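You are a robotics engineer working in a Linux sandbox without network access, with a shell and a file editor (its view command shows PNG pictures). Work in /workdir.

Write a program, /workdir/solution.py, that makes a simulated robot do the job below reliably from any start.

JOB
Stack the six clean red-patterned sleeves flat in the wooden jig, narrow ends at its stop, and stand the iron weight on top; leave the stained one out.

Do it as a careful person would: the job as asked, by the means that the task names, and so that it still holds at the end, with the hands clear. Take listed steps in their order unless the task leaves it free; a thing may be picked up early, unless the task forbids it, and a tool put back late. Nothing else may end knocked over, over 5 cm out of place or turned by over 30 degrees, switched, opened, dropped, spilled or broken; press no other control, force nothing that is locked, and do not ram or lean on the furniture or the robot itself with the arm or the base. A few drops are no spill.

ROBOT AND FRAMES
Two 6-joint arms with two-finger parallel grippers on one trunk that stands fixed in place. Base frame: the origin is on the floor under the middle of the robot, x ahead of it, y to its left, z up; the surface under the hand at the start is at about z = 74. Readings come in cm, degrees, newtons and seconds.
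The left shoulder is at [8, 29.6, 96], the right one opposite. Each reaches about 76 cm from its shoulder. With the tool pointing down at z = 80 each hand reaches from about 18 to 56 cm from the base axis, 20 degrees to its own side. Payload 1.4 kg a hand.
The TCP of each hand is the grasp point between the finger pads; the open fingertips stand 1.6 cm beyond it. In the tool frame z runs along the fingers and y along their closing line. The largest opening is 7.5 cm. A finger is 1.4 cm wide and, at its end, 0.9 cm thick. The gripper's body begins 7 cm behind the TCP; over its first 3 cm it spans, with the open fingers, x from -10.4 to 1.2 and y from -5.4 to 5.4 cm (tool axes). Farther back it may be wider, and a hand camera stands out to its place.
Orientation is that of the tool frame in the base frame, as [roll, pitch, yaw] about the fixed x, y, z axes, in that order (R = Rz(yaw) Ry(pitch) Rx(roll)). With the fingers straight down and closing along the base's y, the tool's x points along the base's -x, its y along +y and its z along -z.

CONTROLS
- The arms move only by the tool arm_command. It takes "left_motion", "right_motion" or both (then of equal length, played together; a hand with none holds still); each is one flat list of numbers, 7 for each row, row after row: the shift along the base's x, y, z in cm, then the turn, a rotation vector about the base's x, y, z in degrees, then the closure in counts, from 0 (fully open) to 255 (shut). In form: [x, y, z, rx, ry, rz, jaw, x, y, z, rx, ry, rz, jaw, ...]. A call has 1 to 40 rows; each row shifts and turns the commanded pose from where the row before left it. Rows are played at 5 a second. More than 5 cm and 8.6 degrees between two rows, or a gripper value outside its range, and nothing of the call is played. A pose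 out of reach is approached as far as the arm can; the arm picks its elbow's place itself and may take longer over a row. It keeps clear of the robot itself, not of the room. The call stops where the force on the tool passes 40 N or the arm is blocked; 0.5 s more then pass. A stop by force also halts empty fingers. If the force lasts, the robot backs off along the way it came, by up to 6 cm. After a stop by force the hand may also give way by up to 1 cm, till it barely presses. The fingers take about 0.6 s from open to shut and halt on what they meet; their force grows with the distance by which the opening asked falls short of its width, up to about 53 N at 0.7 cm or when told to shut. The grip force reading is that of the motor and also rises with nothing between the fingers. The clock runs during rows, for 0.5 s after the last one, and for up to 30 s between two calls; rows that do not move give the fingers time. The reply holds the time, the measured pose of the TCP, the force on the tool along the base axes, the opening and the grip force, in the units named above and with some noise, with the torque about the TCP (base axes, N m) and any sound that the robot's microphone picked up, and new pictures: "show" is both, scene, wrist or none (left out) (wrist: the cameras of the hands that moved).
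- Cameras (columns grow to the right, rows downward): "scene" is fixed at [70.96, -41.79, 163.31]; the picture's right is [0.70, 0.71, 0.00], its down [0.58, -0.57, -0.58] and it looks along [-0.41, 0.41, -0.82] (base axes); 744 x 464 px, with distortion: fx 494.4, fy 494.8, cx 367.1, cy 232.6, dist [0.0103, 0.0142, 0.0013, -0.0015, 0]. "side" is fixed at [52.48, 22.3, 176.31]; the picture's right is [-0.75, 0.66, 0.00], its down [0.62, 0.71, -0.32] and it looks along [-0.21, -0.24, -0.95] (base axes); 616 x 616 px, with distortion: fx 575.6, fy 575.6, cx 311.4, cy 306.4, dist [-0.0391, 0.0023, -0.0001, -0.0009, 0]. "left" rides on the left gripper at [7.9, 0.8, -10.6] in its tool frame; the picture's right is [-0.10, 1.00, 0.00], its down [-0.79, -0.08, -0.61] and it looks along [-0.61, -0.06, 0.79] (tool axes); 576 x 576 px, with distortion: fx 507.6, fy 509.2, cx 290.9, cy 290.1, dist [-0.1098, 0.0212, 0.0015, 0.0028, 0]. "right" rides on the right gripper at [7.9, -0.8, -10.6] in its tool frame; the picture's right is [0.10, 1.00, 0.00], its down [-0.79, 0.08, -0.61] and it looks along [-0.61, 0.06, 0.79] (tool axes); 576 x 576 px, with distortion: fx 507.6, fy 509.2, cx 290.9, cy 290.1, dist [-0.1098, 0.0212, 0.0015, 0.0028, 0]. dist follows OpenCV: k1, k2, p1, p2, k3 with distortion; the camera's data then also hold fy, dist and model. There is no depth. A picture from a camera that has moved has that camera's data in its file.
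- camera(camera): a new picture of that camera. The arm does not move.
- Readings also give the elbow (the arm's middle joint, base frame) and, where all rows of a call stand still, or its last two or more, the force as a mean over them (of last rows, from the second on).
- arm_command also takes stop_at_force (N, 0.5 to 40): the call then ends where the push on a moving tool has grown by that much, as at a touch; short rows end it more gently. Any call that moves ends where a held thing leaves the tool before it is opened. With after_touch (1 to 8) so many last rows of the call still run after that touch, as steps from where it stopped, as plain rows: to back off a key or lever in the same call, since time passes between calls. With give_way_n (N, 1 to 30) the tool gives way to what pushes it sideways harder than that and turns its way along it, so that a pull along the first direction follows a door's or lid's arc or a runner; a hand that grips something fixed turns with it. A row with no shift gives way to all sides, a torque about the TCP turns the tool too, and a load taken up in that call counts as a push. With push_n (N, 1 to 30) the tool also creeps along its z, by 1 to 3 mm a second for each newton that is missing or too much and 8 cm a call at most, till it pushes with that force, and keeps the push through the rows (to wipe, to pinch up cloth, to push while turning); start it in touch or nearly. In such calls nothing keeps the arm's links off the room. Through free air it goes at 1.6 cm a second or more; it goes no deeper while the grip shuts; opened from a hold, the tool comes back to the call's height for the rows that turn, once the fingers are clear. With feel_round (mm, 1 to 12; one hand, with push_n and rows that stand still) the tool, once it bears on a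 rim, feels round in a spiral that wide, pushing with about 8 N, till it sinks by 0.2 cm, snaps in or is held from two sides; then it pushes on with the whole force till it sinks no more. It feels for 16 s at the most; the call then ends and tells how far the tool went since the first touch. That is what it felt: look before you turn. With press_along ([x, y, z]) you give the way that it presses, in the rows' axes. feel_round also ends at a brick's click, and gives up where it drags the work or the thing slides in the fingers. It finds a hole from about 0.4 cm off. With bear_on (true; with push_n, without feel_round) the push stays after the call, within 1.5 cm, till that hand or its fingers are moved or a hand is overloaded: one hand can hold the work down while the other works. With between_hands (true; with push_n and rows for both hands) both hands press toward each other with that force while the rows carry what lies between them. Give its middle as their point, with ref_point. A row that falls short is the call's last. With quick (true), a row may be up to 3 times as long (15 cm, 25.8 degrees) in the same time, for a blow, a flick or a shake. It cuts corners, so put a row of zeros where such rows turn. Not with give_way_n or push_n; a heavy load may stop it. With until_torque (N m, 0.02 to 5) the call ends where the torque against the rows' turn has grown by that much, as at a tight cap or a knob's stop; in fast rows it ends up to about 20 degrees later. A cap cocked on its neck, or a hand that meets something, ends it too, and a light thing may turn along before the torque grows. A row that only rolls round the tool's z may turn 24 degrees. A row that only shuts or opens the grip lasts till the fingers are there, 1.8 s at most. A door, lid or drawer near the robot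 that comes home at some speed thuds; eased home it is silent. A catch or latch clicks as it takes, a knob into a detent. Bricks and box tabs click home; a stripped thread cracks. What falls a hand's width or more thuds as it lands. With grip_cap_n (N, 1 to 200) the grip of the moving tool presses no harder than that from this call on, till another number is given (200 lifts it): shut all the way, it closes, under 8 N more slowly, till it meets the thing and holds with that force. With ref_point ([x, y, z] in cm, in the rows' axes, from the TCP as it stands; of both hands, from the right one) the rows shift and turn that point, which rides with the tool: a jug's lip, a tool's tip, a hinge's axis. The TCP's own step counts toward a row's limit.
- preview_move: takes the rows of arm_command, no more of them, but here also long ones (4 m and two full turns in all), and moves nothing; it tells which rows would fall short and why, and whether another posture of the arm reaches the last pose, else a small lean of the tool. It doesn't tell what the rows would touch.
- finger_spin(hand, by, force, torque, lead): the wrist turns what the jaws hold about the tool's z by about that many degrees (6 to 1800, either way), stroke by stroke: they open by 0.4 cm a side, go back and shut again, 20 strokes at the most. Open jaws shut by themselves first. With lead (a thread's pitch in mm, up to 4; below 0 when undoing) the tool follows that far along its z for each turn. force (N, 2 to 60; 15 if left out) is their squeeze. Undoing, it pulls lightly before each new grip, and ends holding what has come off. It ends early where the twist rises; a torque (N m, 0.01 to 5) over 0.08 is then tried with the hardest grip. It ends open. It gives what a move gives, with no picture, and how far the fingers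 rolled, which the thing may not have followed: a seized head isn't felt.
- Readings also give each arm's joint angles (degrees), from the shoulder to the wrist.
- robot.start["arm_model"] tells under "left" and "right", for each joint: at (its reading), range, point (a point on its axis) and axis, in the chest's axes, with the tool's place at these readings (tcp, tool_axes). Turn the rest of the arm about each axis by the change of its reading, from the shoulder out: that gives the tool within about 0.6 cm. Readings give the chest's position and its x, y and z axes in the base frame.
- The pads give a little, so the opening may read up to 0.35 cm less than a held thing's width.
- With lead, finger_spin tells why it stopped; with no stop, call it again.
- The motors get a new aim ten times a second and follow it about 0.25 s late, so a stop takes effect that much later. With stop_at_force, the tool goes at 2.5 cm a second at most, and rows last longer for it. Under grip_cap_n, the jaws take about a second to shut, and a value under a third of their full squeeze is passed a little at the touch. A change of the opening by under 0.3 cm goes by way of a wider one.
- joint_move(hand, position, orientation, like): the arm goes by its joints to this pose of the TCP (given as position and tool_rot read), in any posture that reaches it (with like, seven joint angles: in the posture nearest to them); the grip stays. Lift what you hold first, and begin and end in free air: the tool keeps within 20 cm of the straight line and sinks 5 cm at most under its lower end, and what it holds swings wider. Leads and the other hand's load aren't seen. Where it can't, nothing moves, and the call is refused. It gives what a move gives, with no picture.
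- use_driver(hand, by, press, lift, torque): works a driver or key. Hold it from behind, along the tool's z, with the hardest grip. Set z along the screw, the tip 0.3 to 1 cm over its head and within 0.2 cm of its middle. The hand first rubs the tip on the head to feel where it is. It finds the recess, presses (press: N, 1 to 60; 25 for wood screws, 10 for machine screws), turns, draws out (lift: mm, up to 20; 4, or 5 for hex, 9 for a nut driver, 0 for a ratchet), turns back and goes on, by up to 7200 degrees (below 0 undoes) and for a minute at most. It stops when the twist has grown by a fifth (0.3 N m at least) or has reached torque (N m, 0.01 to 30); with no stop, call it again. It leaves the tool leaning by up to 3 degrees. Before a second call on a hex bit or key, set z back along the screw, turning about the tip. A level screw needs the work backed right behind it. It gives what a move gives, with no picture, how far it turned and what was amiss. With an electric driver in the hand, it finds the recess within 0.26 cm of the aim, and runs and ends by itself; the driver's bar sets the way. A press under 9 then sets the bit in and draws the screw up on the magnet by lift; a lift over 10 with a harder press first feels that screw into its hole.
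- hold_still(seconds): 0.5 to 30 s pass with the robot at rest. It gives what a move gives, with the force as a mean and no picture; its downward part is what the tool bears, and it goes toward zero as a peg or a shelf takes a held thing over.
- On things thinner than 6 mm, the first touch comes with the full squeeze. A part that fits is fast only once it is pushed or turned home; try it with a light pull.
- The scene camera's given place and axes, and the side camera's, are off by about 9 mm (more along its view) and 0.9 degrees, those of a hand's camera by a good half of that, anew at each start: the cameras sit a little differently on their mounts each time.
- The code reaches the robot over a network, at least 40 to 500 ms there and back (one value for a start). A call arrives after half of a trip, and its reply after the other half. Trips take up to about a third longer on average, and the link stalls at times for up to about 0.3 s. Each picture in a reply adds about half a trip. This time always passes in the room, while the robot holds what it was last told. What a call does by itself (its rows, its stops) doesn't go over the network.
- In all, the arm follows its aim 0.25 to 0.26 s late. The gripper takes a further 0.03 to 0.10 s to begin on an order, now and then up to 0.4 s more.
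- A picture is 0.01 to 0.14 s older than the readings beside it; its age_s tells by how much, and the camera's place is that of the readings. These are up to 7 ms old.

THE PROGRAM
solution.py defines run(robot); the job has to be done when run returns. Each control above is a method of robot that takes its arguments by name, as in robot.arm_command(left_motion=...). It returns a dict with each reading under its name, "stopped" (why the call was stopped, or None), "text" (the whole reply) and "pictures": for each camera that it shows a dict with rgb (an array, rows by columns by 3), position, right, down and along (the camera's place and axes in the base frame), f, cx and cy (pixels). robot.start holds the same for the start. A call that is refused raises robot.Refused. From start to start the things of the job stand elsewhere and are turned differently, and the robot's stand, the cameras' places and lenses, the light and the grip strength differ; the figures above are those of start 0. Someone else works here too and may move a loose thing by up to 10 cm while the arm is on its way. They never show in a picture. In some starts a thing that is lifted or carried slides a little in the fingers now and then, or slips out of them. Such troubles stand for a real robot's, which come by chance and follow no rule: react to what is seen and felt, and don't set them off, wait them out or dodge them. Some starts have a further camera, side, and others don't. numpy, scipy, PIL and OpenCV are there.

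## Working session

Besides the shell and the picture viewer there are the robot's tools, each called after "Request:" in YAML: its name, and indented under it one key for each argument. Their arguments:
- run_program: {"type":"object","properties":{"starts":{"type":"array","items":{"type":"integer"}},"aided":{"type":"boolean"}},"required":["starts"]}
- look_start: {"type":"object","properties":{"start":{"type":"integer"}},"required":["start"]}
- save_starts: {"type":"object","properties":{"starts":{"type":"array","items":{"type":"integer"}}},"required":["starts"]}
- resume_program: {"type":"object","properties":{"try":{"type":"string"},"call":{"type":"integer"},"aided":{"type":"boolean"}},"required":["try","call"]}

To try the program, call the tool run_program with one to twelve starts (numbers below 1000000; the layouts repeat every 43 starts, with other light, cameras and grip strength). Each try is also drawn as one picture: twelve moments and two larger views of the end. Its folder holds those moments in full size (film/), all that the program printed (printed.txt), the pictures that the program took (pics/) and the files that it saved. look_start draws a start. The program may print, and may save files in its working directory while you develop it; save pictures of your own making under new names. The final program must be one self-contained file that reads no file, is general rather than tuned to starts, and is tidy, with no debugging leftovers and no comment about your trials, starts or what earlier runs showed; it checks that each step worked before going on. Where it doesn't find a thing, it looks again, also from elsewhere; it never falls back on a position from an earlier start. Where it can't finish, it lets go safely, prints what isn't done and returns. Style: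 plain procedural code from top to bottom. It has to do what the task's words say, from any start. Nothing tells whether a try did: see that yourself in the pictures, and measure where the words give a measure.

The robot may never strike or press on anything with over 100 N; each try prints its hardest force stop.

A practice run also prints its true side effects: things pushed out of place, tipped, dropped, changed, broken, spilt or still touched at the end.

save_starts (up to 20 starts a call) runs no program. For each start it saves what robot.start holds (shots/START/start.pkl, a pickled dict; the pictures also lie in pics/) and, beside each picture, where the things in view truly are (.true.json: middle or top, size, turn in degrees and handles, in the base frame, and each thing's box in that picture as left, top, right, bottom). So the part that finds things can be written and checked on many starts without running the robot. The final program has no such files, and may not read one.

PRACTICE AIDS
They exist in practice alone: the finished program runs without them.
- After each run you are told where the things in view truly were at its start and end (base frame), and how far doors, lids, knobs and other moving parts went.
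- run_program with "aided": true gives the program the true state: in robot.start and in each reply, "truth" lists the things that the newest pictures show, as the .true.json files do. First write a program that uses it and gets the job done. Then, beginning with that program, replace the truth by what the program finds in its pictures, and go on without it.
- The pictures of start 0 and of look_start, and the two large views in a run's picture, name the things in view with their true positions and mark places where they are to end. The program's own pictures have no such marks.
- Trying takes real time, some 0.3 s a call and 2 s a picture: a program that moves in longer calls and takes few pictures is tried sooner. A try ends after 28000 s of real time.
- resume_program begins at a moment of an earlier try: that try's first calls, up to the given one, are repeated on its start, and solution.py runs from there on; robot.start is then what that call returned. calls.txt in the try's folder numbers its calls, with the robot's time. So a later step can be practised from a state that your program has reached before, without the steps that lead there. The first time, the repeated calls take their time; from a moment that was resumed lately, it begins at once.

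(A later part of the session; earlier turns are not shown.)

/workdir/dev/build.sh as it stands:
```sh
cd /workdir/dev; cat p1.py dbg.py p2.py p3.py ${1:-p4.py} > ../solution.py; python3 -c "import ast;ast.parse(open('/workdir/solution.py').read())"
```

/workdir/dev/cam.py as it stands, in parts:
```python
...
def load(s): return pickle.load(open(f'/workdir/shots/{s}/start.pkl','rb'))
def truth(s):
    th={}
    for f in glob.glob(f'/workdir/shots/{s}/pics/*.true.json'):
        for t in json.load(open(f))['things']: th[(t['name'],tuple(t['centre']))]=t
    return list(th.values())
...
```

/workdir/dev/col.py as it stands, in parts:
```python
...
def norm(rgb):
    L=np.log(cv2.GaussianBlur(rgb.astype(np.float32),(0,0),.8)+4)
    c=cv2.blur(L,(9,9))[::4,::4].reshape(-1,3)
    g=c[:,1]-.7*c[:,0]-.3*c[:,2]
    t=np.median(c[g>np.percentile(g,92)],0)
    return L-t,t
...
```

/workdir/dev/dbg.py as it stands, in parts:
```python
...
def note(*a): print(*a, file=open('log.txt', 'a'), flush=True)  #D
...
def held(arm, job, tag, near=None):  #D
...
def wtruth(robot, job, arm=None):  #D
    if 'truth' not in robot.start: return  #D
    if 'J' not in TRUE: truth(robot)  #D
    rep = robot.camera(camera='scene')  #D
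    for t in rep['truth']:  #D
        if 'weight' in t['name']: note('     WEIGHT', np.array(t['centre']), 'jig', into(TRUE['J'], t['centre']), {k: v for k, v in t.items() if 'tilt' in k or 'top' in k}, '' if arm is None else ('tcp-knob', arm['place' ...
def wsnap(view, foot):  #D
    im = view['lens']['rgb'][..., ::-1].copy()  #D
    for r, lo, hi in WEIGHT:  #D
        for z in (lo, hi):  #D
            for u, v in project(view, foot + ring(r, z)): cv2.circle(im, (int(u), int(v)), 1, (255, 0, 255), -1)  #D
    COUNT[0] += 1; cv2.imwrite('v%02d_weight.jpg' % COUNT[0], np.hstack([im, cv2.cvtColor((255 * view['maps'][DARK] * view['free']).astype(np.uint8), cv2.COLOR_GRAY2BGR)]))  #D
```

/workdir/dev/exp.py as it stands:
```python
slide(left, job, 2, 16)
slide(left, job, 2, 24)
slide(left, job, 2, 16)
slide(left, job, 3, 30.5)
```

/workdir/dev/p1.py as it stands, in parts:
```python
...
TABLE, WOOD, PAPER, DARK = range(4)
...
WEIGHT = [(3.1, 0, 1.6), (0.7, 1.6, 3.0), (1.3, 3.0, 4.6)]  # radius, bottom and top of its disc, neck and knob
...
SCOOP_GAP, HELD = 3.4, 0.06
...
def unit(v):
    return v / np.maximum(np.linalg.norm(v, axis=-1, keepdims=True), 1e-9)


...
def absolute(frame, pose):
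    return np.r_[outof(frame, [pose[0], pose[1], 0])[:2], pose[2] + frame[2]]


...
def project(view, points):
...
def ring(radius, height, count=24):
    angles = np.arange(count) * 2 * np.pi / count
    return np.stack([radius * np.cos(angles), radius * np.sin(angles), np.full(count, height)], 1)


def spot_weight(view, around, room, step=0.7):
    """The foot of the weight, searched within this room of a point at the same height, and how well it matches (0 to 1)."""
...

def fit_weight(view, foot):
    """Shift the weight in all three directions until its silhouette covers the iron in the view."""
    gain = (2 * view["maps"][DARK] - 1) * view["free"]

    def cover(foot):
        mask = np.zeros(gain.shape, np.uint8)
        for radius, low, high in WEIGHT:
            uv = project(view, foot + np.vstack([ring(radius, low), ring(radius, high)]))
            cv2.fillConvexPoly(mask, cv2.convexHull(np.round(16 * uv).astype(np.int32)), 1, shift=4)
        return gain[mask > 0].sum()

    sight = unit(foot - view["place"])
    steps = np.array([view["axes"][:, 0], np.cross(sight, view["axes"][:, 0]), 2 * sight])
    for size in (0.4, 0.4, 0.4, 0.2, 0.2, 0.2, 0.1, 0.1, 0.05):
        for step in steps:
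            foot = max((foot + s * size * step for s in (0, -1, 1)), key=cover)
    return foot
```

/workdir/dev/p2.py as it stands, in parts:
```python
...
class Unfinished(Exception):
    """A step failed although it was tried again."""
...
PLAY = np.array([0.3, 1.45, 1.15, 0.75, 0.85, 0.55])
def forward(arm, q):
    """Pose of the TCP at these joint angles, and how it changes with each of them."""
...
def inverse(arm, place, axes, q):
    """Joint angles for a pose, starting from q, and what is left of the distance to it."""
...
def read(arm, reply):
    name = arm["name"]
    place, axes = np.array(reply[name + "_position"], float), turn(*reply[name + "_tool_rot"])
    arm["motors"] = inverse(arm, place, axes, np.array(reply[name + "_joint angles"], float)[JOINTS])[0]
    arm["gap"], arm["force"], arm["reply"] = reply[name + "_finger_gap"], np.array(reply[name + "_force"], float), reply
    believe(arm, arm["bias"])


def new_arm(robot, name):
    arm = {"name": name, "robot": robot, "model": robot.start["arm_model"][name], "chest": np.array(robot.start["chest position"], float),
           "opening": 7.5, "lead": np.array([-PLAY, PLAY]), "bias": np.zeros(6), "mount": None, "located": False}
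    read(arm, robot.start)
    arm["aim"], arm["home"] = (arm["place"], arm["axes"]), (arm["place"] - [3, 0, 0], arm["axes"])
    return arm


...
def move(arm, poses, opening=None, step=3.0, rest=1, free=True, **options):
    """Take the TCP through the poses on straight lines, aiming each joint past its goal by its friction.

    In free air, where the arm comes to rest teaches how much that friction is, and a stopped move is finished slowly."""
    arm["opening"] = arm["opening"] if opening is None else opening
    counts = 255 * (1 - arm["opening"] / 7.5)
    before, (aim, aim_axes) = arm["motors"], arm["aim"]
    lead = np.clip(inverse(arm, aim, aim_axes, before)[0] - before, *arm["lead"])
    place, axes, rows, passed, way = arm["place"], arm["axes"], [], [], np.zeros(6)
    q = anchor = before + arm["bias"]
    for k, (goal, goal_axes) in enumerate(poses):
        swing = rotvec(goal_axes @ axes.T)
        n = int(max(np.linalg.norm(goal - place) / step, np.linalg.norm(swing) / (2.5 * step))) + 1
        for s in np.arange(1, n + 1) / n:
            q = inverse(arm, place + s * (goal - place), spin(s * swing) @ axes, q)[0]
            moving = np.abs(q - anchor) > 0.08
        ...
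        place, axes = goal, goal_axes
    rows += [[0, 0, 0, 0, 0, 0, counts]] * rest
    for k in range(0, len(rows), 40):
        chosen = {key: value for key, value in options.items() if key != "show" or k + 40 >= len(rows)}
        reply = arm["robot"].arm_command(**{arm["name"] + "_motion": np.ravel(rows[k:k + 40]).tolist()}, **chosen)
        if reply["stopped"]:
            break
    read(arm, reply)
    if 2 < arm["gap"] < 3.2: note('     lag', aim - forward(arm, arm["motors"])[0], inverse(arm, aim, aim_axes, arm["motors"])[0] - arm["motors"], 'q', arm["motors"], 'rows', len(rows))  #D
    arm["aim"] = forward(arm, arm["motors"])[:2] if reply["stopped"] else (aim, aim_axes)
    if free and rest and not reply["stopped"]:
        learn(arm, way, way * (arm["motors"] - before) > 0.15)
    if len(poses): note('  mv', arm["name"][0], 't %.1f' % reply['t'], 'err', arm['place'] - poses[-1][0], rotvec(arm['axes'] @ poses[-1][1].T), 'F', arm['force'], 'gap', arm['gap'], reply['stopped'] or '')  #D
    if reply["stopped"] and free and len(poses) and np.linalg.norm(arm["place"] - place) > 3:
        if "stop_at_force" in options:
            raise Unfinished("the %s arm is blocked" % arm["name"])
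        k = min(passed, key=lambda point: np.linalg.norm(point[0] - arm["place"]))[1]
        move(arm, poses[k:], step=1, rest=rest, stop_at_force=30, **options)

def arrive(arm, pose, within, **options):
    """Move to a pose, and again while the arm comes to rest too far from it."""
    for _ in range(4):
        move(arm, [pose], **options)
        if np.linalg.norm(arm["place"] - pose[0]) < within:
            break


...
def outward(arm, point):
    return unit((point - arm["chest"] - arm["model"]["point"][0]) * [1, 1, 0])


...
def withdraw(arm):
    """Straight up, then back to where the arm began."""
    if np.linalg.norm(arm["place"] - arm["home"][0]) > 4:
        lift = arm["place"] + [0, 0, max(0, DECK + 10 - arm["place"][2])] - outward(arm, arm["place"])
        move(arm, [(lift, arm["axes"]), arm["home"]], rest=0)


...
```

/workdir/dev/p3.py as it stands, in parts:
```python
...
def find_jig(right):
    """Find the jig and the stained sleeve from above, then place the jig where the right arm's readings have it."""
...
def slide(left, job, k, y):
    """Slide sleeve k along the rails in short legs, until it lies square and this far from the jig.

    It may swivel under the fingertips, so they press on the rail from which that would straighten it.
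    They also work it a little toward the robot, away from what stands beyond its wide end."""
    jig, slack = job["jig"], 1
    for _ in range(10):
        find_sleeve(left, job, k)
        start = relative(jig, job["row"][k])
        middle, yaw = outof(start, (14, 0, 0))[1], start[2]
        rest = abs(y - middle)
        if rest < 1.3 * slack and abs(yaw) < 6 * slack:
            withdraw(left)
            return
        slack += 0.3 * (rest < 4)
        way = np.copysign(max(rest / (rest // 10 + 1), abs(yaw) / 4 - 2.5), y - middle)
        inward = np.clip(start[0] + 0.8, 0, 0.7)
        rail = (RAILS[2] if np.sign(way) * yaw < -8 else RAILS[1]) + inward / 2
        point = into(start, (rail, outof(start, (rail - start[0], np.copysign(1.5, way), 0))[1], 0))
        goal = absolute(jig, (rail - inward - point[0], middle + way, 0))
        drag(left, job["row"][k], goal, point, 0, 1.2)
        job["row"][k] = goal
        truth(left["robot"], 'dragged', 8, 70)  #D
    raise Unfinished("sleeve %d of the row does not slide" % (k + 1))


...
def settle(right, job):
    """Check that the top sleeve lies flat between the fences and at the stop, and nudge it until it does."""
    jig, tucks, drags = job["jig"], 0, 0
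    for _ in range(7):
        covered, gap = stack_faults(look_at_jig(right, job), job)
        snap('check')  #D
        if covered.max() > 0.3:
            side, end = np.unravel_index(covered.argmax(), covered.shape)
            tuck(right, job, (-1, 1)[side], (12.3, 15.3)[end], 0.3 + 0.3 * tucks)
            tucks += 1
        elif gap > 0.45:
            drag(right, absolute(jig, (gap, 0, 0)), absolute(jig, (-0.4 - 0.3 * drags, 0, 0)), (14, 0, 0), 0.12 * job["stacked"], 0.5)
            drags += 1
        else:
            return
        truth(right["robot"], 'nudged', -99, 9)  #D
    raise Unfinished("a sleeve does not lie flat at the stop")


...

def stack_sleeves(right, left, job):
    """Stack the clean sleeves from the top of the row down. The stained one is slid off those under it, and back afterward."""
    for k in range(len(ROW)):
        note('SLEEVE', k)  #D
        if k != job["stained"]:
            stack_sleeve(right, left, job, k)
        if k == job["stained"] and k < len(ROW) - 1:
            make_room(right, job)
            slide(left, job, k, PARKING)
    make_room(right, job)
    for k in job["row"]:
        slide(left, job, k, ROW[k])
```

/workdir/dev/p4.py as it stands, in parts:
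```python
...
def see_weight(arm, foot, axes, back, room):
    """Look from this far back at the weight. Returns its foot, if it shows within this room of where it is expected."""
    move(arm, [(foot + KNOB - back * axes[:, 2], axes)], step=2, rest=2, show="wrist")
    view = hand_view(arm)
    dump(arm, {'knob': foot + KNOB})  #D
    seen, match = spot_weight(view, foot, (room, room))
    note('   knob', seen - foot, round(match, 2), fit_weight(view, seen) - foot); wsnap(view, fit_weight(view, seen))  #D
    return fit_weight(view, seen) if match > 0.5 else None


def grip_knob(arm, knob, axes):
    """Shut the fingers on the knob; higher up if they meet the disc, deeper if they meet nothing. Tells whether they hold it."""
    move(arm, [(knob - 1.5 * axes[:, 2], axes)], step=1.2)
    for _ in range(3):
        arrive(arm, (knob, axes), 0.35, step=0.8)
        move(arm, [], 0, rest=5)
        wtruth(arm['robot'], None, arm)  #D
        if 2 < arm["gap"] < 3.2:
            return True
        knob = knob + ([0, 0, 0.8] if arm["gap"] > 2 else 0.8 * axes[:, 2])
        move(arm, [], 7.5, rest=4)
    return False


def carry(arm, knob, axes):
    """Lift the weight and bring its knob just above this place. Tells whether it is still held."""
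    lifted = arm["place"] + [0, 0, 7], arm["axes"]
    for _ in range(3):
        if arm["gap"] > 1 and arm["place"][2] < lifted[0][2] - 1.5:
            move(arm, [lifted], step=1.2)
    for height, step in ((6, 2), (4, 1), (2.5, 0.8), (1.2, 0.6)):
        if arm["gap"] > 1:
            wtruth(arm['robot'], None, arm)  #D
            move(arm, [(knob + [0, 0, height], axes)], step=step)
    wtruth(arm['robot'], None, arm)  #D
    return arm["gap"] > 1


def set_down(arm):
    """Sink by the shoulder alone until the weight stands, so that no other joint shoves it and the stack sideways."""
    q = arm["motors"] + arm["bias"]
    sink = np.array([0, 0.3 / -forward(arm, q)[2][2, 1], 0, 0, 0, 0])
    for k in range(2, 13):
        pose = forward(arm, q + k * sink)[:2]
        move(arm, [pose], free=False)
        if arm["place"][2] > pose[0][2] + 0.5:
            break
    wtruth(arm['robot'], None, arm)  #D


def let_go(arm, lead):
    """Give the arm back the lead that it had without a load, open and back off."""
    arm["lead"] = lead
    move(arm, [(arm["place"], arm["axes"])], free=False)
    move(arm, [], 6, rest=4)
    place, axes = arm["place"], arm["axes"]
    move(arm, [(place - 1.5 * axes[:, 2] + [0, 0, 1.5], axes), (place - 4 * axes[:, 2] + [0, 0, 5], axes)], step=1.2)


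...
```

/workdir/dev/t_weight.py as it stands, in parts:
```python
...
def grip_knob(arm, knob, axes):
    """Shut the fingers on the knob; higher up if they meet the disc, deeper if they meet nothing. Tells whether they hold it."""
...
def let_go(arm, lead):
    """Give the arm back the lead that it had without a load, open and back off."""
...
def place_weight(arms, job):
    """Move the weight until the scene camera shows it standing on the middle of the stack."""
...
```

View /workdir/dev/a.png

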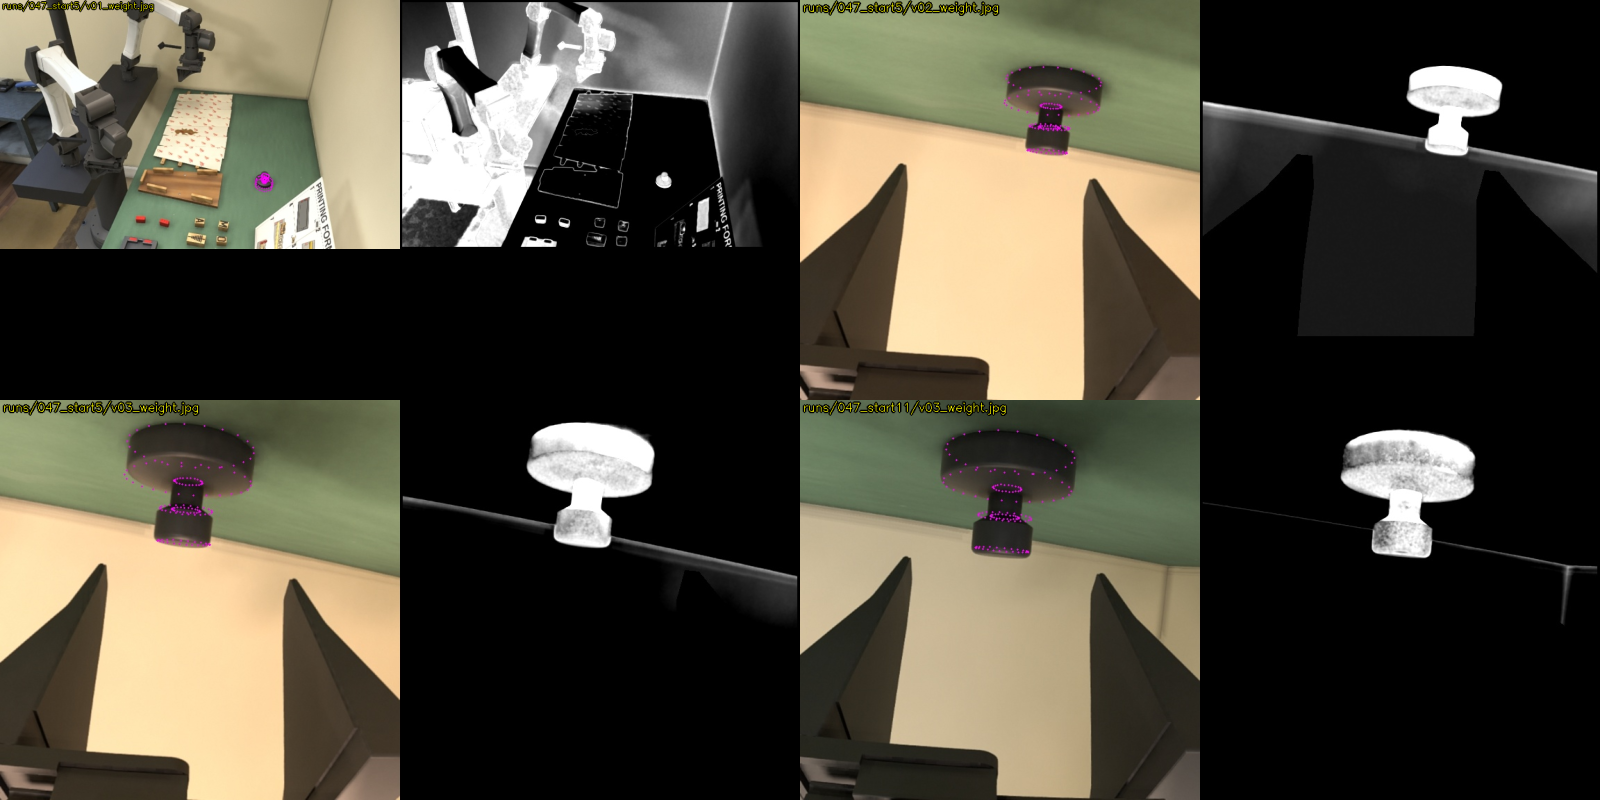

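```bash
cd /workdir; for f in runs/038_start3 runs/04[0-6]_*; do [ -f $f/log.txt ] || continue; echo == $f; grep -E "^SLEEVE|shut |slid |TRUE laid|HELD low|HELD before| touch " $f/log.txt | sed 's/  */ /g' | awk '/SLEEVE/{k=$2} /HELD before/{hb=$0} / slid /{sl=sl" |"$0} / touch /{t=$0} / shut /{print "k",k,$0; gsub(/slid/,"",sl); print "      ",sl; sl=""} /HELD low/{print "      ",$0} /TRUE laid/{print "      ",$0}' | cut -c1-200; done | head -170
```

```text
== runs/038_start3
k 0  shut 15.41 [15.41 -2.57 1.54] 0.18
        |  [-0.16 -1.25 0.13] |  [-0.01 -0.37 0.34] |  [0.3 0.56 0.52] |  [-0.06 1.49 0.09]
        HELD low tip [15.2 -3.3 2.4] NF [-0.1 1.7 0.2] NN [-0.1 -2.8 3.5] WN [25.6 -6.1 1.5] WF [25.9 5.8 0.2] C [12.9 0.2 1.9]
        TRUE laid [-0.1 0.2 -0.4] z0.3
k 1  shut 15.05 [15.16 -2.34 1.86] 0.14
        |  [ 0.11 -1.16 0.06] |  [ 0.02 -0.47 0.34] |  [0.23 0.34 0.48] |  [-0.05 1.64 0.17]
        HELD low tip [14.5 -3.2 2.2] NF [-0.1 2.2 0.2] NN [-0.1 -2.8 2.6] WN [26.3 -6. 1. ] WF [26.3 6. 0.3] C [13.3 0.1 1.4]
        TRUE laid [-0.1 0. 0.2] z0.5 [-0.1 0.2 0. ] z0.3
k 3  shut 15.61 [15.89 -2.74 1.35] 0.17
        |  [-0.12 -0.98 0.16] |  [ 0.08 -0.45 0.57] |  [-0.1 0.26 0.22] |  [0.13 1.54 0.18]
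        HELD low tip [15.5 -3.3 2.5] NF [-0.1 2.1 0.3] NN [-0.1 -2.9 2.9] WN [26.6 -6. 2.6] WF [26.4 5.7 0.3] C [13.4 -0.1 1.7]
        TRUE laid [-0. -0.5 0.4] z0.5 [-0.1 0. 0.2] z0.4 [-0.1 0.2 0. ] z0.2
k 4  shut 14.43 [14.45 -2.59 1.32] 0.18
        |  [-0.1 -1.08 0.15] |  [0.09 0.22 0.65] |  [0.14 0.43 0.23] |  [0.07 1.52 0.11]
        HELD low tip [14.4 -3.3 2.6] NF [-0. -2.4 2. ] NN [26.6 -6.2 3.4] WN [27. 5.4 0.3] WF [0.1 2.9 0.3] C [13.7 0. 1.5]
        TRUE laid [-0.1 -0.5 1.7] z0.5 [ 0. 0. -1.1] z0.6 [-0.1 0. 0.6] z0.4 [-0.1 0.2 0. ] z0.2
k 5  shut 15.48 [15.48 -2.4 1.68] 0.16
        |  [ 0.17 -0.98 0.14] |  [ 0.18 -0.31 0.49] |  [0.07 0.46 0.5 ] |  [-0.08 1.45 0.23]
        HELD low tip [15.1 -3.3 2.5] NF [-0. 2.2 0.4] NN [ 0.2 -3.2 1.9] WN [27. -5.4 2.5] WF [26.6 6.3 0.3] C [13.8 0. 1.3]
        TRUE laid [ 0. -0.6 1.7] z0.6 [-0.1 -0.5 1.8] z0.4 [-0.1 -0.1 0.4] z0.5 [-0.1 0. 0.6] z0.4 [-0.1 0.2 0. ] z0.2
k 6  shut 14.36 [14.24 -1.99 1.93] 0.17
        |  [-0.22 -1.29 0.37] |  [ 0.19 -0.45 0.5 ] |  [0.1 0.14 0.11] |  [0.03 1.44 0.27]
        HELD low tip [14.3 -3.4 2.6] NF [0.5 2.7 0.5] NN [ 0.5 -2.6 2.3] WN [27.2 -5.9 3.3] WF [27.3 5.7 0.4] C [14.2 0. 1.5]
        TRUE laid [-0.1 -0.6 1.7] z0.6 [-0.1 -0.5 1.8] z0.4 [ 0.4 -0.1 -0.9] z0.6 [-0.1 -0.1 0.2] z0.5 [-0.1 0. 0.6] z0.4 [-0.1 0.2 0. ] z0.2
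== runs/040_start0
== runs/041_start0
== runs/042_start0
== runs/043_start0
== runs/044_start11
== runs/045_start0
== runs/046_start0
k 0  shut 15.54 [15.33 -2.41 1.54] 0.16
        |  [ 0. -0.99 0.52] |  [ 0.1 -0.4 0.41] |  [-0.1 0.34 0.13] |  [0.07 1.45 0.23]
        HELD low 0.17 tip [15.6 -3.4 2.4] NF [0.2 2.8 0.2] NN [ 0.2 -2.7 1.5] WN [27. -5.7 2.4] WF [27. 6.1 0.2] C [13.9 0.2 1.1]
        TRUE laid [ 0.3 -0.4 1.1] z0.3
k 1  shut 15.07 [15.01 -2.15 1.54] 0.12
        |  [ 0.21 -1.26 0.19] |  [-0.08 -1.12 0.03] |  [0.24 1.09 0.71] |  [0.01 1.61 0.18]
        HELD low 0.12 tip [14.9 -3.3 2.6] NF [0.1 2.3 0.2] NN [ 0.1 -3. 2. ] WN [26.8 -6.4 2.7] WF [26.9 5.3 0.3] C [13.8 -0.4 1.4]
        TRUE laid [ 0.1 -0.5 0. ] z0.3 [ 0.3 -0.4 1.1] z0.2
k 3  shut 15.62 [15.33 -2.21 1.33] 0.15
        |  [ 0.53 -0.85 0.17] |  [-0.01 -0.6 0.24] |  [-0.09 0.31 0.38] |  [0.14 1.58 0.29]
        HELD low 0.15 tip [15.2 -3.3 2.5] NF [0.2 2.1 0.3] NN [ 0.3 -3.2 1.9] WN [27. -5.8 2.6] WF [26.9 5.9 0.3] C [13.9 -0.2 1.3]
        TRUE laid [ 0.2 -0.5 0.4] z0.4 [-0. -0.5 0. ] z0.3 [ 0.3 -0.4 1.1] z0.2
k 4  shut 15.34 [15.43 -2.18 1.74] 0.16
        |  [ 0.35 -0.94 0.11] |  [ 0.06 -0.44 0.37] |  [-0.03 0.43 0.36] |  [0.11 1.54 0.36]
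        HELD low 0.13 tip [15.1 -3.3 2.5] NF [0.1 2. 0.3] NN [ 0.4 -3.4 1.8] WN [27.2 -5.4 2.4] WF [26.8 6.4 0.3] C [13.9 0. 1.2]
        TRUE laid [ 0.2 -0.6 1.7] z0.5 [-0.1 -0.6 1.5] z0.4 [-0. -0.5 0.2] z0.3 [ 0.3 -0.4 1.1] z0.2
k 5  shut 15.45 [15.83 -2.03 1.96] 0.17
        |  [-0.04 -1.29 0.12] |  [-0. -0.32 0.54] |  [0.15 0.39 0.34] |  [-0.03 1.43 0.08]
        HELD low 0.17 tip [15.5 -3.4 2.4] NF [0.3 2. 0.4] NN [ 0.5 -3.4 2. ] WN [27.3 -5.7 2.9] WF [27. 6. 0.4] C [14. -0.3 1.4]
        TRUE laid [ 0. -0.6 2.4] z0.5 [ 0.3 -0.5 0.5] z0.6 [-0.1 -0.5 1.3] z0.4 [-0. -0.5 0.2] z0.3 [ 0.3 -0.4 1.1] z0.2
k 6  shut 16.09 [16.54 -1.99 1.88] 0.15
        |  [ 0.06 -1.19 0.1 ] |  [-0.03 -0.31 0.5 ] |  [-0.08 0.39 0.23] |  [-0.11 1.3 0.12]
        HELD low 0.15 tip [16.1 -3.3 2.6] NF [-0.1 1.3 0.3] NN [ 0.1 -3.6 3. ] WN [26.8 -5.4 1.3] WF [26.2 6.5 0.4] C [13.4 -0.1 1.6]
        TRUE laid [-0.1 -0.6 2.1] z0.7 [ 0. -0.6 2.4] z0.5 [-0.1 -0.5 1.7] z0.6 [-0.1 -0.5 1.3] z0.4 [-0. -0.5 0.2] z0.3 [ 0.3 -0.4 1.1] z0.2
== runs/046_start11
k 0  shut 15.39 [15.1 -2.22 1.4 ] 0.15
        |  [-0.14 -1.15 0.45] |  [ 0.17 -0.19 0.45] |  [-0.26 0.36 0.19] |  [-0.09 1.33 0.05]
        HELD low 0.16 tip [15.3 -3.3 2.5] NF [0.3 2.7 0.2] NN [ 0.4 -2.7 1.5] WN [27. -5.6 2.5] WF [27. 6.1 0.2] C [14. 0.2 1.1]
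        TRUE laid [ 0.4 -0.1 0.2] z0.3
k 1  shut 15.13 [14.76 -2.19 1.44] 0.11
        |  [-0.15 -1.32 0.16] |  [ 0.04 -0.33 0.51] |  [0.03 0.25 0.2 ] |  [0.14 1.64 0.11]
        HELD low 0.11 tip [15.2 -3.4 2.5] NF [0.5 2. 0.3] NN [ 0.6 -3.4 1.9] WN [27.3 -6.1 2.2] WF [27.2 5.7 0.3] C [14.2 -0.4 1.2]
        TRUE laid [ 0.5 -0.6 0.2] z0.4 [ 0.1 -0.3 0.9] z0.3
k 3  shut 15.33 [15.02 -2.64 1. ] 0.19
        |  [ 0.05 -1.16 0.34] |  [0.63 0.2 0.95] |  [-0.16 0.15 0.09] |  [-0.14 1.41 0.18]
        HELD low 0.19 tip [15.3 -3.4 2.8] NF [0.6 2.4 0.3] NN [ 0.6 -3. 1.9] WN [27.3 -6.3 2.9] WF [27.4 5.4 0.3] C [14.3 -0.3 1.4]
        TRUE laid [ 0.6 -0.5 -0.2] z0.5 [ 0. -0.5 0.9] z0.4 [ 0. -0.3 1.1] z0.3
k 4  shut 15.59 [15.72 -2.01 1.85] 0.15
        |  [ 0.39 -0.97 0.13] |  [-0.28 -0.64 0.1 ] |  [-0.01 0.38 0.4 ] |  [0.1 1.46 0.26]
        HELD low 0.15 tip [15.7 -3.4 2.5] NF [0.2 1.5 0.6] NN [ 0.6 -3.7 2.5] WN [27.4 -5.2 2.9] WF [26.6 6.4 0.3] C [14. -0.3 1.4]
        TRUE laid [ 0.2 -0.6 1.3] z0.5 [-0.1 -0.6 2.1] z0.5 [-0.1 -0.5 1.3] z0.4 [ 0. -0.2 1. ] z0.3
k 5  shut 15.43 [15.35 -2.26 1.38] 0.17
        |  [ 0.06 -0.95 0.11] |  [ 0.55 -0.14 0.74] |  [-0. 0.33 0.24] |  [-0.05 1.41 0.07]
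        HELD low 0.17 tip [15.3 -3.4 2.6] NF [0.2 2.7 0.2] NN [ 0.1 -2.6 1.8] WN [26.9 -5.9 2.6] WF [27. 5.9 0.4] C [13.8 0.1 1.3]
        TRUE laid [-0.1 -0.6 2.1] z0.4 [-0.1 -0.5 1.3] z0.3 [ 0. -0.2 0.9] z0.3 [ 0.1 0. -0.4] z0.6
k 6  shut 15.46 [15.61 -2.19 1.74] 0.17
        |  [ 0.04 -1.07 0.15] |  [ 0.02 -0.67 0.4 ] |  [0.06 0.26 0.35] |  [-0.07 1.6 0.17]
        HELD low 0.17 tip [15.3 -3.3 2.5] NF [-0. 2.5 0.4] NN [ 0.1 -2.9 1.7] WN [26.9 -5.6 2.2] WF [26.6 6.2 0.4] C [13.7 0.1 1.2]
        TRUE laid [-0.1 -0.6 2.2] z0.5 [-0.1 -0.5 1.3] z0.3 [-0.1 -0.2 0.9] z0.6 [ 0. -0.2 0.9] z0.3 [-0.1 -0.1 0.9] z0.5
== runs/046_start13
k 0  shut 15.39 [15.33 -2.24 1.69] 0.14
        |  [ 0.05 -1.09 0.27] |  [ 0.15 -0.25 0.55] |  [-0.08 0.31 0.15] |  [-0.08 1.58 0.26]
        HELD low 0.14 tip [15.2 -3.4 2.5] NF [-0. 3. 0.2] NN [-0.1 -2.4 1.5] WN [26.4 -6.1 2.4] WF [26.8 5.7 0.2] C [13.6 0.1 1.2]
        TRUE laid [-0.1 0.2 -1.3] z0.5
k 1  shut 15.38 [15.26 -2.19 1.77] 0.14
        |  [ 0.2 -1.13 0.25] |  [-0.12 -0.34 0.53] |  [-0.11 0.33 0.24] |  [0.08 1.44 0.3 ]
        HELD low 0.14 tip [15.4 -3.4 2.6] NF [0.4 2.4 0.3] NN [ 0.3 -2.9 2. ] WN [27. -6.3 3.5] WF [27.2 5.2 0.2] C [14. -0.3 1.6]
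        TRUE laid [ 0.4 -0.6 -0. ] z0.6 [-0.1 0.1 -0.9] z0.5
k 3  shut 15.33 [15.45 -2.03 2.13] 0.15
        |  [ 0.41 -1.07 1.05] |  [-0.25 -0.7 0.1 ] |  [0.08 0.4 0.34] |  [-0.08 1.48 0.17]
        HELD low 0.15 tip [15.1 -3.3 2.6] NF [0.3 2.3 0.3] NN [ 0.3 -3.1 1.7] WN [27. -5.8 3.8] WF [27. 5.6 0.3] C [14. -0.2 1.5]
        TRUE laid [ 0.4 -0.6 -0. ] z0.6 [ 0.3 -0.4 -0. ] z1.5 [-0.1 0.1 -0.9] z0.5
k 4  shut 15.51 [15.64 -1.85 2.24] 0.14
        |  [ 0.53 -1.08 0.74] |  [-0.07 -0.37 0.52] |  [0.03 0.33 0.39] |  [0.01 1.59 0.17]
        HELD low 0.14 tip [15.4 -3.3 2.5] NF [0.1 2.2 0.3] NN [ 0.2 -3.1 1.9] WN [27. -5.8 3.1] WF [26.9 5.9 0.3] C [13.9 -0.2 1.5]
        TRUE laid [ 0.2 -0.5 0. ] z1.4 [ 0.1 -0.5 0. ] z1.4 [ 0.4 -0.5 0. ] z0.6 [-0.1 0.1 -0.9] z0.5
k 5  shut 15.34 [15.56 -1.85 2.23] 0.17
        |  [ 0.11 -1.4 0.43] |  [-0.61 -0.76 0.35] |  [-0.05 0.28 0.08] |  [-0.09 1.39 0.12]
        HELD low 0.15 tip [15.2 -3.3 2.5] NF [0.2 2.3 0.3] NN [ 0.3 -3. 2.1] WN [27. -5.8 3.1] WF [27. 5.8 0.3] C [13.9 -0.2 1.5]
        TRUE laid [ 0.2 -0.6 0.3] z1.4 [ 0.1 -0.5 0. ] z1.4 [ 0.1 -0.5 0. ] z1.3 [ 0.4 -0.5 0. ] z0.6 [-0.1 0.2 -1. ] z0.5
k 6  shut 15.61 [15.91 -1.91 2.51] 0.13
        |  [-0.28 -1.47 0.12] |  [ 0.04 -0.33 0.8 ] |  [-0.2 0.32 0.08] |  [0.13 1.42 0.15]
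        HELD low 0.13 tip [15.4 -3.5 2.5] NF [-0.1 2.1 0.4] NN [-0. -3.3 1.7] WN [26.8 -5.7 3. ] WF [26.6 5.9 0.3] C [13.7 -0.2 1.4]
        TRUE laid [-0. -0.5 0.4] z1.3 [ 0.2 -0.5 0. ] z1.2 [ 0.1 -0.5 0. ] z1.1 [ 0.1 -0.5 0. ] z1.1 [ 0.4 -0.5 0. ] z0.6 [-0.1 0.2 -1.1] z0.5
```

```bash
cd /workdir; cat runs/047_start11/calls.txt | head -24; cat dev/t_drag.py | tail -30; cat > solution.py <<'E'
import numpy as np
def run(robot):
    def show(tag, r): print(tag, r['t'], r['right_position'], r['right_tool_rot'], r['right_force'], r['right_finger_gap'], r['stopped'])
    show('start', robot.start)
    show('rest10', robot.arm_command(right_motion=[0,0,0,0,0,0,255]*10))
    for dz in (0.5, 1.0, 2, 3, 4.5):
        r = robot.arm_command(right_motion=[0,0,dz,0,0,0,255]*int(5/dz)+[0,0,0,0,0,0,255]); show('up %s' % dz, r)
        if r['stopped']:
            for _ in range(3): show('hold', robot.hold_still(seconds=1))
            show('zero rows', robot.arm_command(right_motion=[0,0,0,0,0,0,255]*5))
            show('up3', robot.arm_command(right_motion=[0,0,1,0,0,0,255]*3))
            show('up3', robot.arm_command(right_motion=[0,0,1,0,0,0,255]*3))
            show('up3', robot.arm_command(right_motion=[0,0,1,0,0,0,255]*3))
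            break
        show('down', robot.arm_command(right_motion=[0,0,-dz/2,0,0,0,255]*(2*int(5/dz))))
E
```

```text
1 2.9 s arm_command
2 5.2 s arm_command
3 8.5 s arm_command
4 8.6 s camera
5 8.8 s camera
6 9.0 s camera
7 14.7 s arm_command
8 16.1 s arm_command
9 19.0 s arm_command
10 20.6 s arm_command
11 22.0 s arm_command
12 24.0 s arm_command
13 24.1 s camera
14 26.2 s arm_command
15 27.9 s arm_command
16 28.0 s camera
17 31.9 s arm_command
18 32.0 s camera
19 33.5 s arm_command
20 33.6 s camera
21 34.9 s arm_command
22 35.0 s camera
23 36.5 s arm_command
24 36.6 s camera
    y = outof(start, point)[1]
    if heading is None: heading = min(bearing(arm, outof(jig, (rail, y + way / 2, 0))), 0)
    twist = -np.clip(start[2], -10, 10)
    t0, t1 = (roll, -lean, heading), (roll, -lean, heading + twist)
    x = rail + dx
    move(arm, [tip_at(jig, (x, y, 3), t0)], opening, rest=0)
    arrive(arm, tip_at(jig, (x, y, 1.5), t0), 0.45)
    z = touch(arm, jig, (x, y, -1.0), t0)
    p0 = tip_of(arm, jig); ahead = np.zeros(3); F = []
    for share in (0.2, 0.6, 1):
        place, axes = tip_at(jig, (x, y + share * way, z - press), (roll, -lean, heading + share * twist))
        move(arm, [(place + ahead, axes)], step=1.2, free=False)
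        ahead += 0.7 * (place - arm["place"]) * [1, 1, 0]; F.append(arm['force'][2])
    p1 = tip_of(arm, jig)
    move(arm, [(arm["place"] + [0, 0, 3], axes)], step=2, rest=0)
    end, top = true_pose(robot, None)
    moved = outof(end, point) - outof(start, point)
    note('LEG rail', rail, 'lean', lean, 'press', press, 'dx', dx, 'roll', roll, 'open', opening, 'head %.0f' % heading, '| tip', p0.round(1), p1.round(1), 'Fz', np.round(F), '| follow %.2f' % (moved[1] / (p1 - p0)[1]), 'twist %.1f got %.1f' % (twist, end[2] - start[2]), end.round(1), 'top %.1f' % top)
    return outof(end, (14, 0, 0))[1]

def run(robot):
    import pickle
    a, job = pickle.load(open('/workdir/runs/038_start11/d10.pkl', 'rb'))
    job['doubt'] = 3.5
    TRUE['J'] = np.array([29.7 + 0.15, -3.2 - 16.5, 0])
    left = new_arm(robot, "left")
    left['lead'] = a['lead']
    jig = job['jig']
    find_sleeve(left, job, 2)
    exec(open('/workdir/dev/exp.py').read(), dict(globals(), **locals()))
```

Request:
resume_program:
  try: "047_start11"
  call: 15
  aided: true

```text
start 11: the program ran to its end; ended at 50 s after 11 calls; force stops 0; side effects: stack weight is still touched; stack weight does not stay where it was left; picture: runs/048_start11/film.png
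truly, at the start (base frame, cm): red-patterned sleeve middle [43.4, 39.2, 75.0]; red-patterned sleeve middle [43.7, 31.9, 75.0]; red-patterned sleeve middle [44.0, 25.1, 75.0]; red-patterned sleeve middle [43.4, 17.9, 75.0]; red-patterned sleeve middle [44.0, 4.0, 75.0]; red-patterned sleeve middle [43.4, -3.1, 75.0]; round iron weight middle [70.1, -8.1, 76.3], turned -48.0 degrees; red locking key middle [33.5, -37.0, 75.0], turned -83.0 degrees; red locking key middle [41.5, -37.0, 75.0], turned -98.0 degrees; steel printing frame middle [36.0, -54.5, 74.9], turned -90.0 degrees; stained red-patterned sleeve middle [43.7, 11.2, 75.0]; spit picture block middle [52.8, -41.5, 75.2], turned -2.0 degrees; letter r block middle [52.8, -48.0, 75.2], turned -96.0 degrees; letter a block middle [52.8, -35.0, 75.2], turned -87.0 degrees; letter o block middle [60.5, -40.5, 75.2], turned -85.0 degrees; letter a block middle [60.5, -46.1, 75.2], turned 88.0 degrees
truly, at the end (base frame, cm): red-patterned sleeve middle [43.4, 39.2, 75.0]; red-patterned sleeve middle [43.7, 31.9, 75.0]; red-patterned sleeve middle [44.0, 25.1, 75.0]; red-patterned sleeve middle [43.4, 17.9, 75.0]; red-patterned sleeve middle [44.0, 4.0, 75.0]; red-patterned sleeve middle [43.4, -3.1, 75.0]; round iron weight middle [67.2, -9.0, 79.8], turned -49.0 degrees; stained red-patterned sleeve middle [43.7, 11.2, 75.0]; letter m block middle [60.5, -35.0, 75.2], turned -94.0 degrees; letter a block middle [52.8, -35.0, 75.2], turned -87.0 degrees; letter o block middle [60.5, -40.5, 75.2], turned -85.0 degrees; spit picture block middle [52.8, -41.5, 75.2], turned -2.0 degrees; red locking key middle [41.5, -37.0, 75.0], turned -98.0 degrees; letter r block middle [52.8, -48.0, 75.2], turned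 -96.0 degrees; red locking key middle [33.5, -37.0, 75.0], turned -83.0 degrees
start 28.3 [69.58, -7.58, 83.14] [-179.5, 52.1, -148.9] [0.4, -0.6, -2.0] 2.65 stopped in row 5 (right hand): the arm was blocked; the commanded pose is now the measured one
rest10 30.9 [69.13, -7.78, 82.53] [179.9, 50.5, -149.3] [0.0, -0.5, -1.5] 2.65 None
up 0.5 33.7 [68.16, -8.1, 83.56] [178.6, 46.6, -150.3] [-8.9, -2.3, -6.5] 2.65 None
down 38.4 [68.36, -8.09, 81.77] [179.1, 48.2, -150.0] [2.9, 0.3, -1.5] 2.65 None
up 1.0 40.2 [68.33, -8.07, 83.91] [178.8, 47.1, -150.2] [-9.6, -3.4, -7.1] 2.65 None
down 42.8 [68.27, -8.09, 81.69] [179.1, 48.0, -150.0] [3.6, 0.9, -1.3] 2.65 None
up 2 44.0 [68.01, -8.14, 82.41] [178.7, 46.7, -150.3] [-6.2, -1.3, -6.8] 2.65 None
down 45.5 [68.39, -8.01, 81.98] [179.2, 48.2, -149.9] [1.6, 0.8, -1.4] 2.65 None
up 3 46.5 [67.98, -8.21, 81.79] [178.7, 46.8, -150.3] [-9.1, -3.8, -5.4] 2.65 None
down 47.5 [68.24, -8.1, 81.59] [179.1, 47.8, -150.1] [3.0, 1.3, -2.2] 2.65 None
up 4.5 48.5 [68.96, -7.93, 84.6] [179.4, 48.8, -149.8] [-8.9, -2.9, -5.4] 2.65 None
down 49.6 [68.06, -8.25, 81.49] [178.8, 47.0, -150.3] [1.3, 0.0, -1.3] 2.65 None
```

```bash
cd /workdir
python3 - <<'E'
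p=open('dev/p1.py').read()
old=p[p.index('def fit_weight'):]
new='''def fit_weight(view, foot):
    """Shift the weight in all three directions until its silhouette covers the iron in the view. Also tells how much of it does."""
    gain = (2 * view["maps"][DARK] - 1) * view["free"]

    def covered(foot):
        mask = np.zeros(gain.shape, np.uint8)
        for radius, low, high in WEIGHT:
            uv = project(view, foot + np.vstack([ring(radius, low), ring(radius, high)]))
            cv2.fillConvexPoly(mask, cv2.convexHull(np.round(16 * uv).astype(np.int32)), 1, shift=4)
        return gain[mask > 0]

    sight = unit(foot - view["place"])
    steps = np.array([view["axes"][:, 0], np.cross(sight, view["axes"][:, 0]), 2 * sight])
    for size in (0.4, 0.4, 0.4, 0.4, 0.2, 0.2, 0.2, 0.1, 0.1, 0.05):
        for step in steps:
            foot = max((foot + s * size * step for s in (0, -1, 1)), key=lambda place: covered(place).sum())
    return foot, np.mean(np.r_[covered(foot), -1] > 0)
'''
open('dev/p1.py','w').write(p.replace(old,new))

p=open('dev/p4.py').read()
old=p[p.index('    seen, match = spot_weight(view, foot, (room, room))'):p.index('def grip_knob')]
new='''    rough, match = spot_weight(view, foot, (room, room))
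    seen, share = fit_weight(view, rough)
    note('   knob', rough - foot, round(match, 2), seen - foot, round(share, 2)); wsnap(view, seen)  #D
    return seen if match > 0.25 and share > 0.7 and abs(seen[2] - foot[2]) < 3 else None


'''
p=p.replace(old,new)
old=p[p.index('def carry'):p.index('def let_go')]
new='''def carry(arm, knob, axes):
    """Lift the weight and bring its knob just above this place. Tells whether it is still held.

    The first lift only takes up the load, and shows by how much the arm sags under it."""
    lifted = arm["place"] + [0, 0, 7], arm["axes"]
    legs = [([lifted], 1.2), ([lifted, (lifted[0] - outward(arm, lifted[0]), lifted[1]), (knob + [0, 0, 6.5], axes)], 1.6)]
    for poses, step in legs + [([(knob + [0, 0, height], axes)], 0.8) for height in (4, 2.5, 1.2)]:
        if arm["gap"] > 1:
            move(arm, poses, step=step)
            wtruth(arm['robot'], None, arm)  #D
    return arm["gap"] > 1


def set_down(arm):
    """Sink by the shoulder alone until the load stands, so that no other joint shoves it sideways."""
    q = arm["motors"] + arm["bias"]
    sink = np.array([0, 0.3 / -forward(arm, q)[2][2, 1], 0, 0, 0, 0])
    for k in range(2, 50):
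        pose = forward(arm, q + k * sink)[:2]
        move(arm, [pose], free=False)
        if arm["place"][2] > pose[0][2] + 0.5:
            break
    wtruth(arm['robot'], None, arm)  #D


'''
p=p.replace(old,new)
open('dev/p4.py','w').write(p)
E
grep -n "let_go\|lead" dev/p4.py
```

```text
96:def let_go(arm, lead):
97:    """Give the arm back the lead that it had without a load, open and back off."""
98:    arm["lead"] = lead
121:        gripped, lead = grip_knob(arm, foot + hold, taking), arm["lead"]
124:        let_go(arm, lead)
```

```bash
cd /workdir; python3 - <<'E'
p=open('dev/p4.py').read()
p=p.replace('''([lifted, (lifted[0] - outward(arm, lifted[0]), lifted[1]), (knob + [0, 0, 6.5], axes)], 1.6)]''','''([lifted, (knob + [0, 0, 6.5], axes)], 1.6)]''')
p=p.replace('''def let_go(arm, lead):
    """Give the arm back the lead that it had without a load, open and back off."""
    arm["lead"] = lead
''','''def let_go(arm):
    """Stop aiming above the load, open and back off."""
    arm["lead"] = np.array([-PLAY, PLAY])
''')
p=p.replace('''        gripped, lead = grip_knob(arm, foot + hold, taking), arm["lead"]
        if gripped and carry(''','''        if grip_knob(arm, foot + hold, taking) and carry(''').replace("let_go(arm, lead)","let_go(arm)")
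i=p.index('def run(robot):')
p=p[:i]+'''def clear_away(arm):
    if arm["opening"] == 0 and arm["gap"] > HELD:
        set_down(arm)
        let_go(arm)
    withdraw(arm)


def run(robot):
    right, left = new_arm(robot, "right"), new_arm(robot, "left")
    undone = "stacking the clean sleeves and standing the weight on them"
    try:
        job = find_jig(right)
        stack_sleeves(right, left, job)
        undone = "standing the weight on the stack"
        place_weight((right, left), job)
    except (Unfinished, robot.Refused) as reason:
        print("Not done: %s, because %s." % (undone, reason))
    for arm in (right, left):
        try:
            clear_away(arm)
        except (Unfinished, robot.Refused) as reason:
            print("Not done: taking the %s hand clear, because %s." % (arm["name"], reason))
    truth(robot, 'end')  #D
'''
open('dev/p4.py','w').write(p)

p=open('dev/p3.py').read()
p=p.replace("inward = np.clip(start[0] + 0.8, 0, 0.7)","inward = np.clip(start[0] + 0.8, -0.5, 0.7)")
p=p.replace("        if covered.max() > 0.3:\n","        if covered.max() > 0.3 + 0.05 * tucks:\n")
p=p.replace("        elif gap > 0.45:\n","        elif gap > 0.45 + 0.15 * drags:\n")
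p=p.replace("absolute(jig, (-0.4 - 0.3 * drags, 0, 0))","absolute(jig, (-0.4 - 0.2 * drags, 0, 0))")
open('dev/p3.py','w').write(p)

p=open('dev/p2.py').read()
p=p.replace('''    if 2 < arm["gap"] < 3.2: note('     lag', aim - forward(arm, arm["motors"])[0], inverse(arm, aim, aim_axes, arm["motors"])[0] - arm["motors"], 'q', arm["motors"], 'rows', len(rows))  #D\n''','')
open('dev/p2.py','w').write(p)
E
cat > dev/mkw.sh <<'E'
cd /workdir; python3 - <<'P'
p4=open('dev/p4.py').read()
open('dev/t_weight.py','w').write(p4.replace("        stack_sleeves(right, left, job)\n",""))
P
sh dev/build.sh t_weight.py
E
sh dev/mkw.sh; grep -n 'reply\["stopped"\] and free' -A6 dev/p2.py
```

```text
107:    if reply["stopped"] and free and len(poses) and np.linalg.norm(arm["place"] - place) > 3:
108-        if "stop_at_force" in options:
109-            raise Unfinished("the %s arm is blocked" % arm["name"])
110-        k = min(passed, key=lambda point: np.linalg.norm(point[0] - arm["place"]))[1]
111-        move(arm, poses[k:], step=1, rest=rest, stop_at_force=30, **options)
112-
113-
```

```bash
cd /workdir; python3 - <<'E'
p=open('dev/p2.py').read()
old=p[p.index('    if reply["stopped"] and free and len(poses) and'):p.index('def arrive')]
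new='''    missing = np.linalg.norm(place - arm["place"])
    if reply["stopped"] and free and missing > 3:
        if "stop_at_force" in options and missing > np.linalg.norm(place - origin) - 1:
            raise Unfinished("the %s arm is blocked" % arm["name"])
        k = min(passed, key=lambda point: np.linalg.norm(point[0] - arm["place"]), default=(place, 0))[1]
        move(arm, poses[k:], step=1, rest=rest, **dict(options, stop_at_force=30))


'''
p=p.replace(old,new)
p=p.replace('''    if reply["stopped"] and free and missing > 3:''','''    if reply["stopped"] and free and passed and missing > 3:''').replace(", default=(place, 0))",")")
p=p.replace('''    before, (aim, aim_axes) = arm["motors"], arm["aim"]
''','''    origin, before, (aim, aim_axes) = arm["place"], arm["motors"], arm["aim"]
''')
open('dev/p2.py','w').write(p)
E
sh dev/mkw.sh
```

```text
(no output)
```

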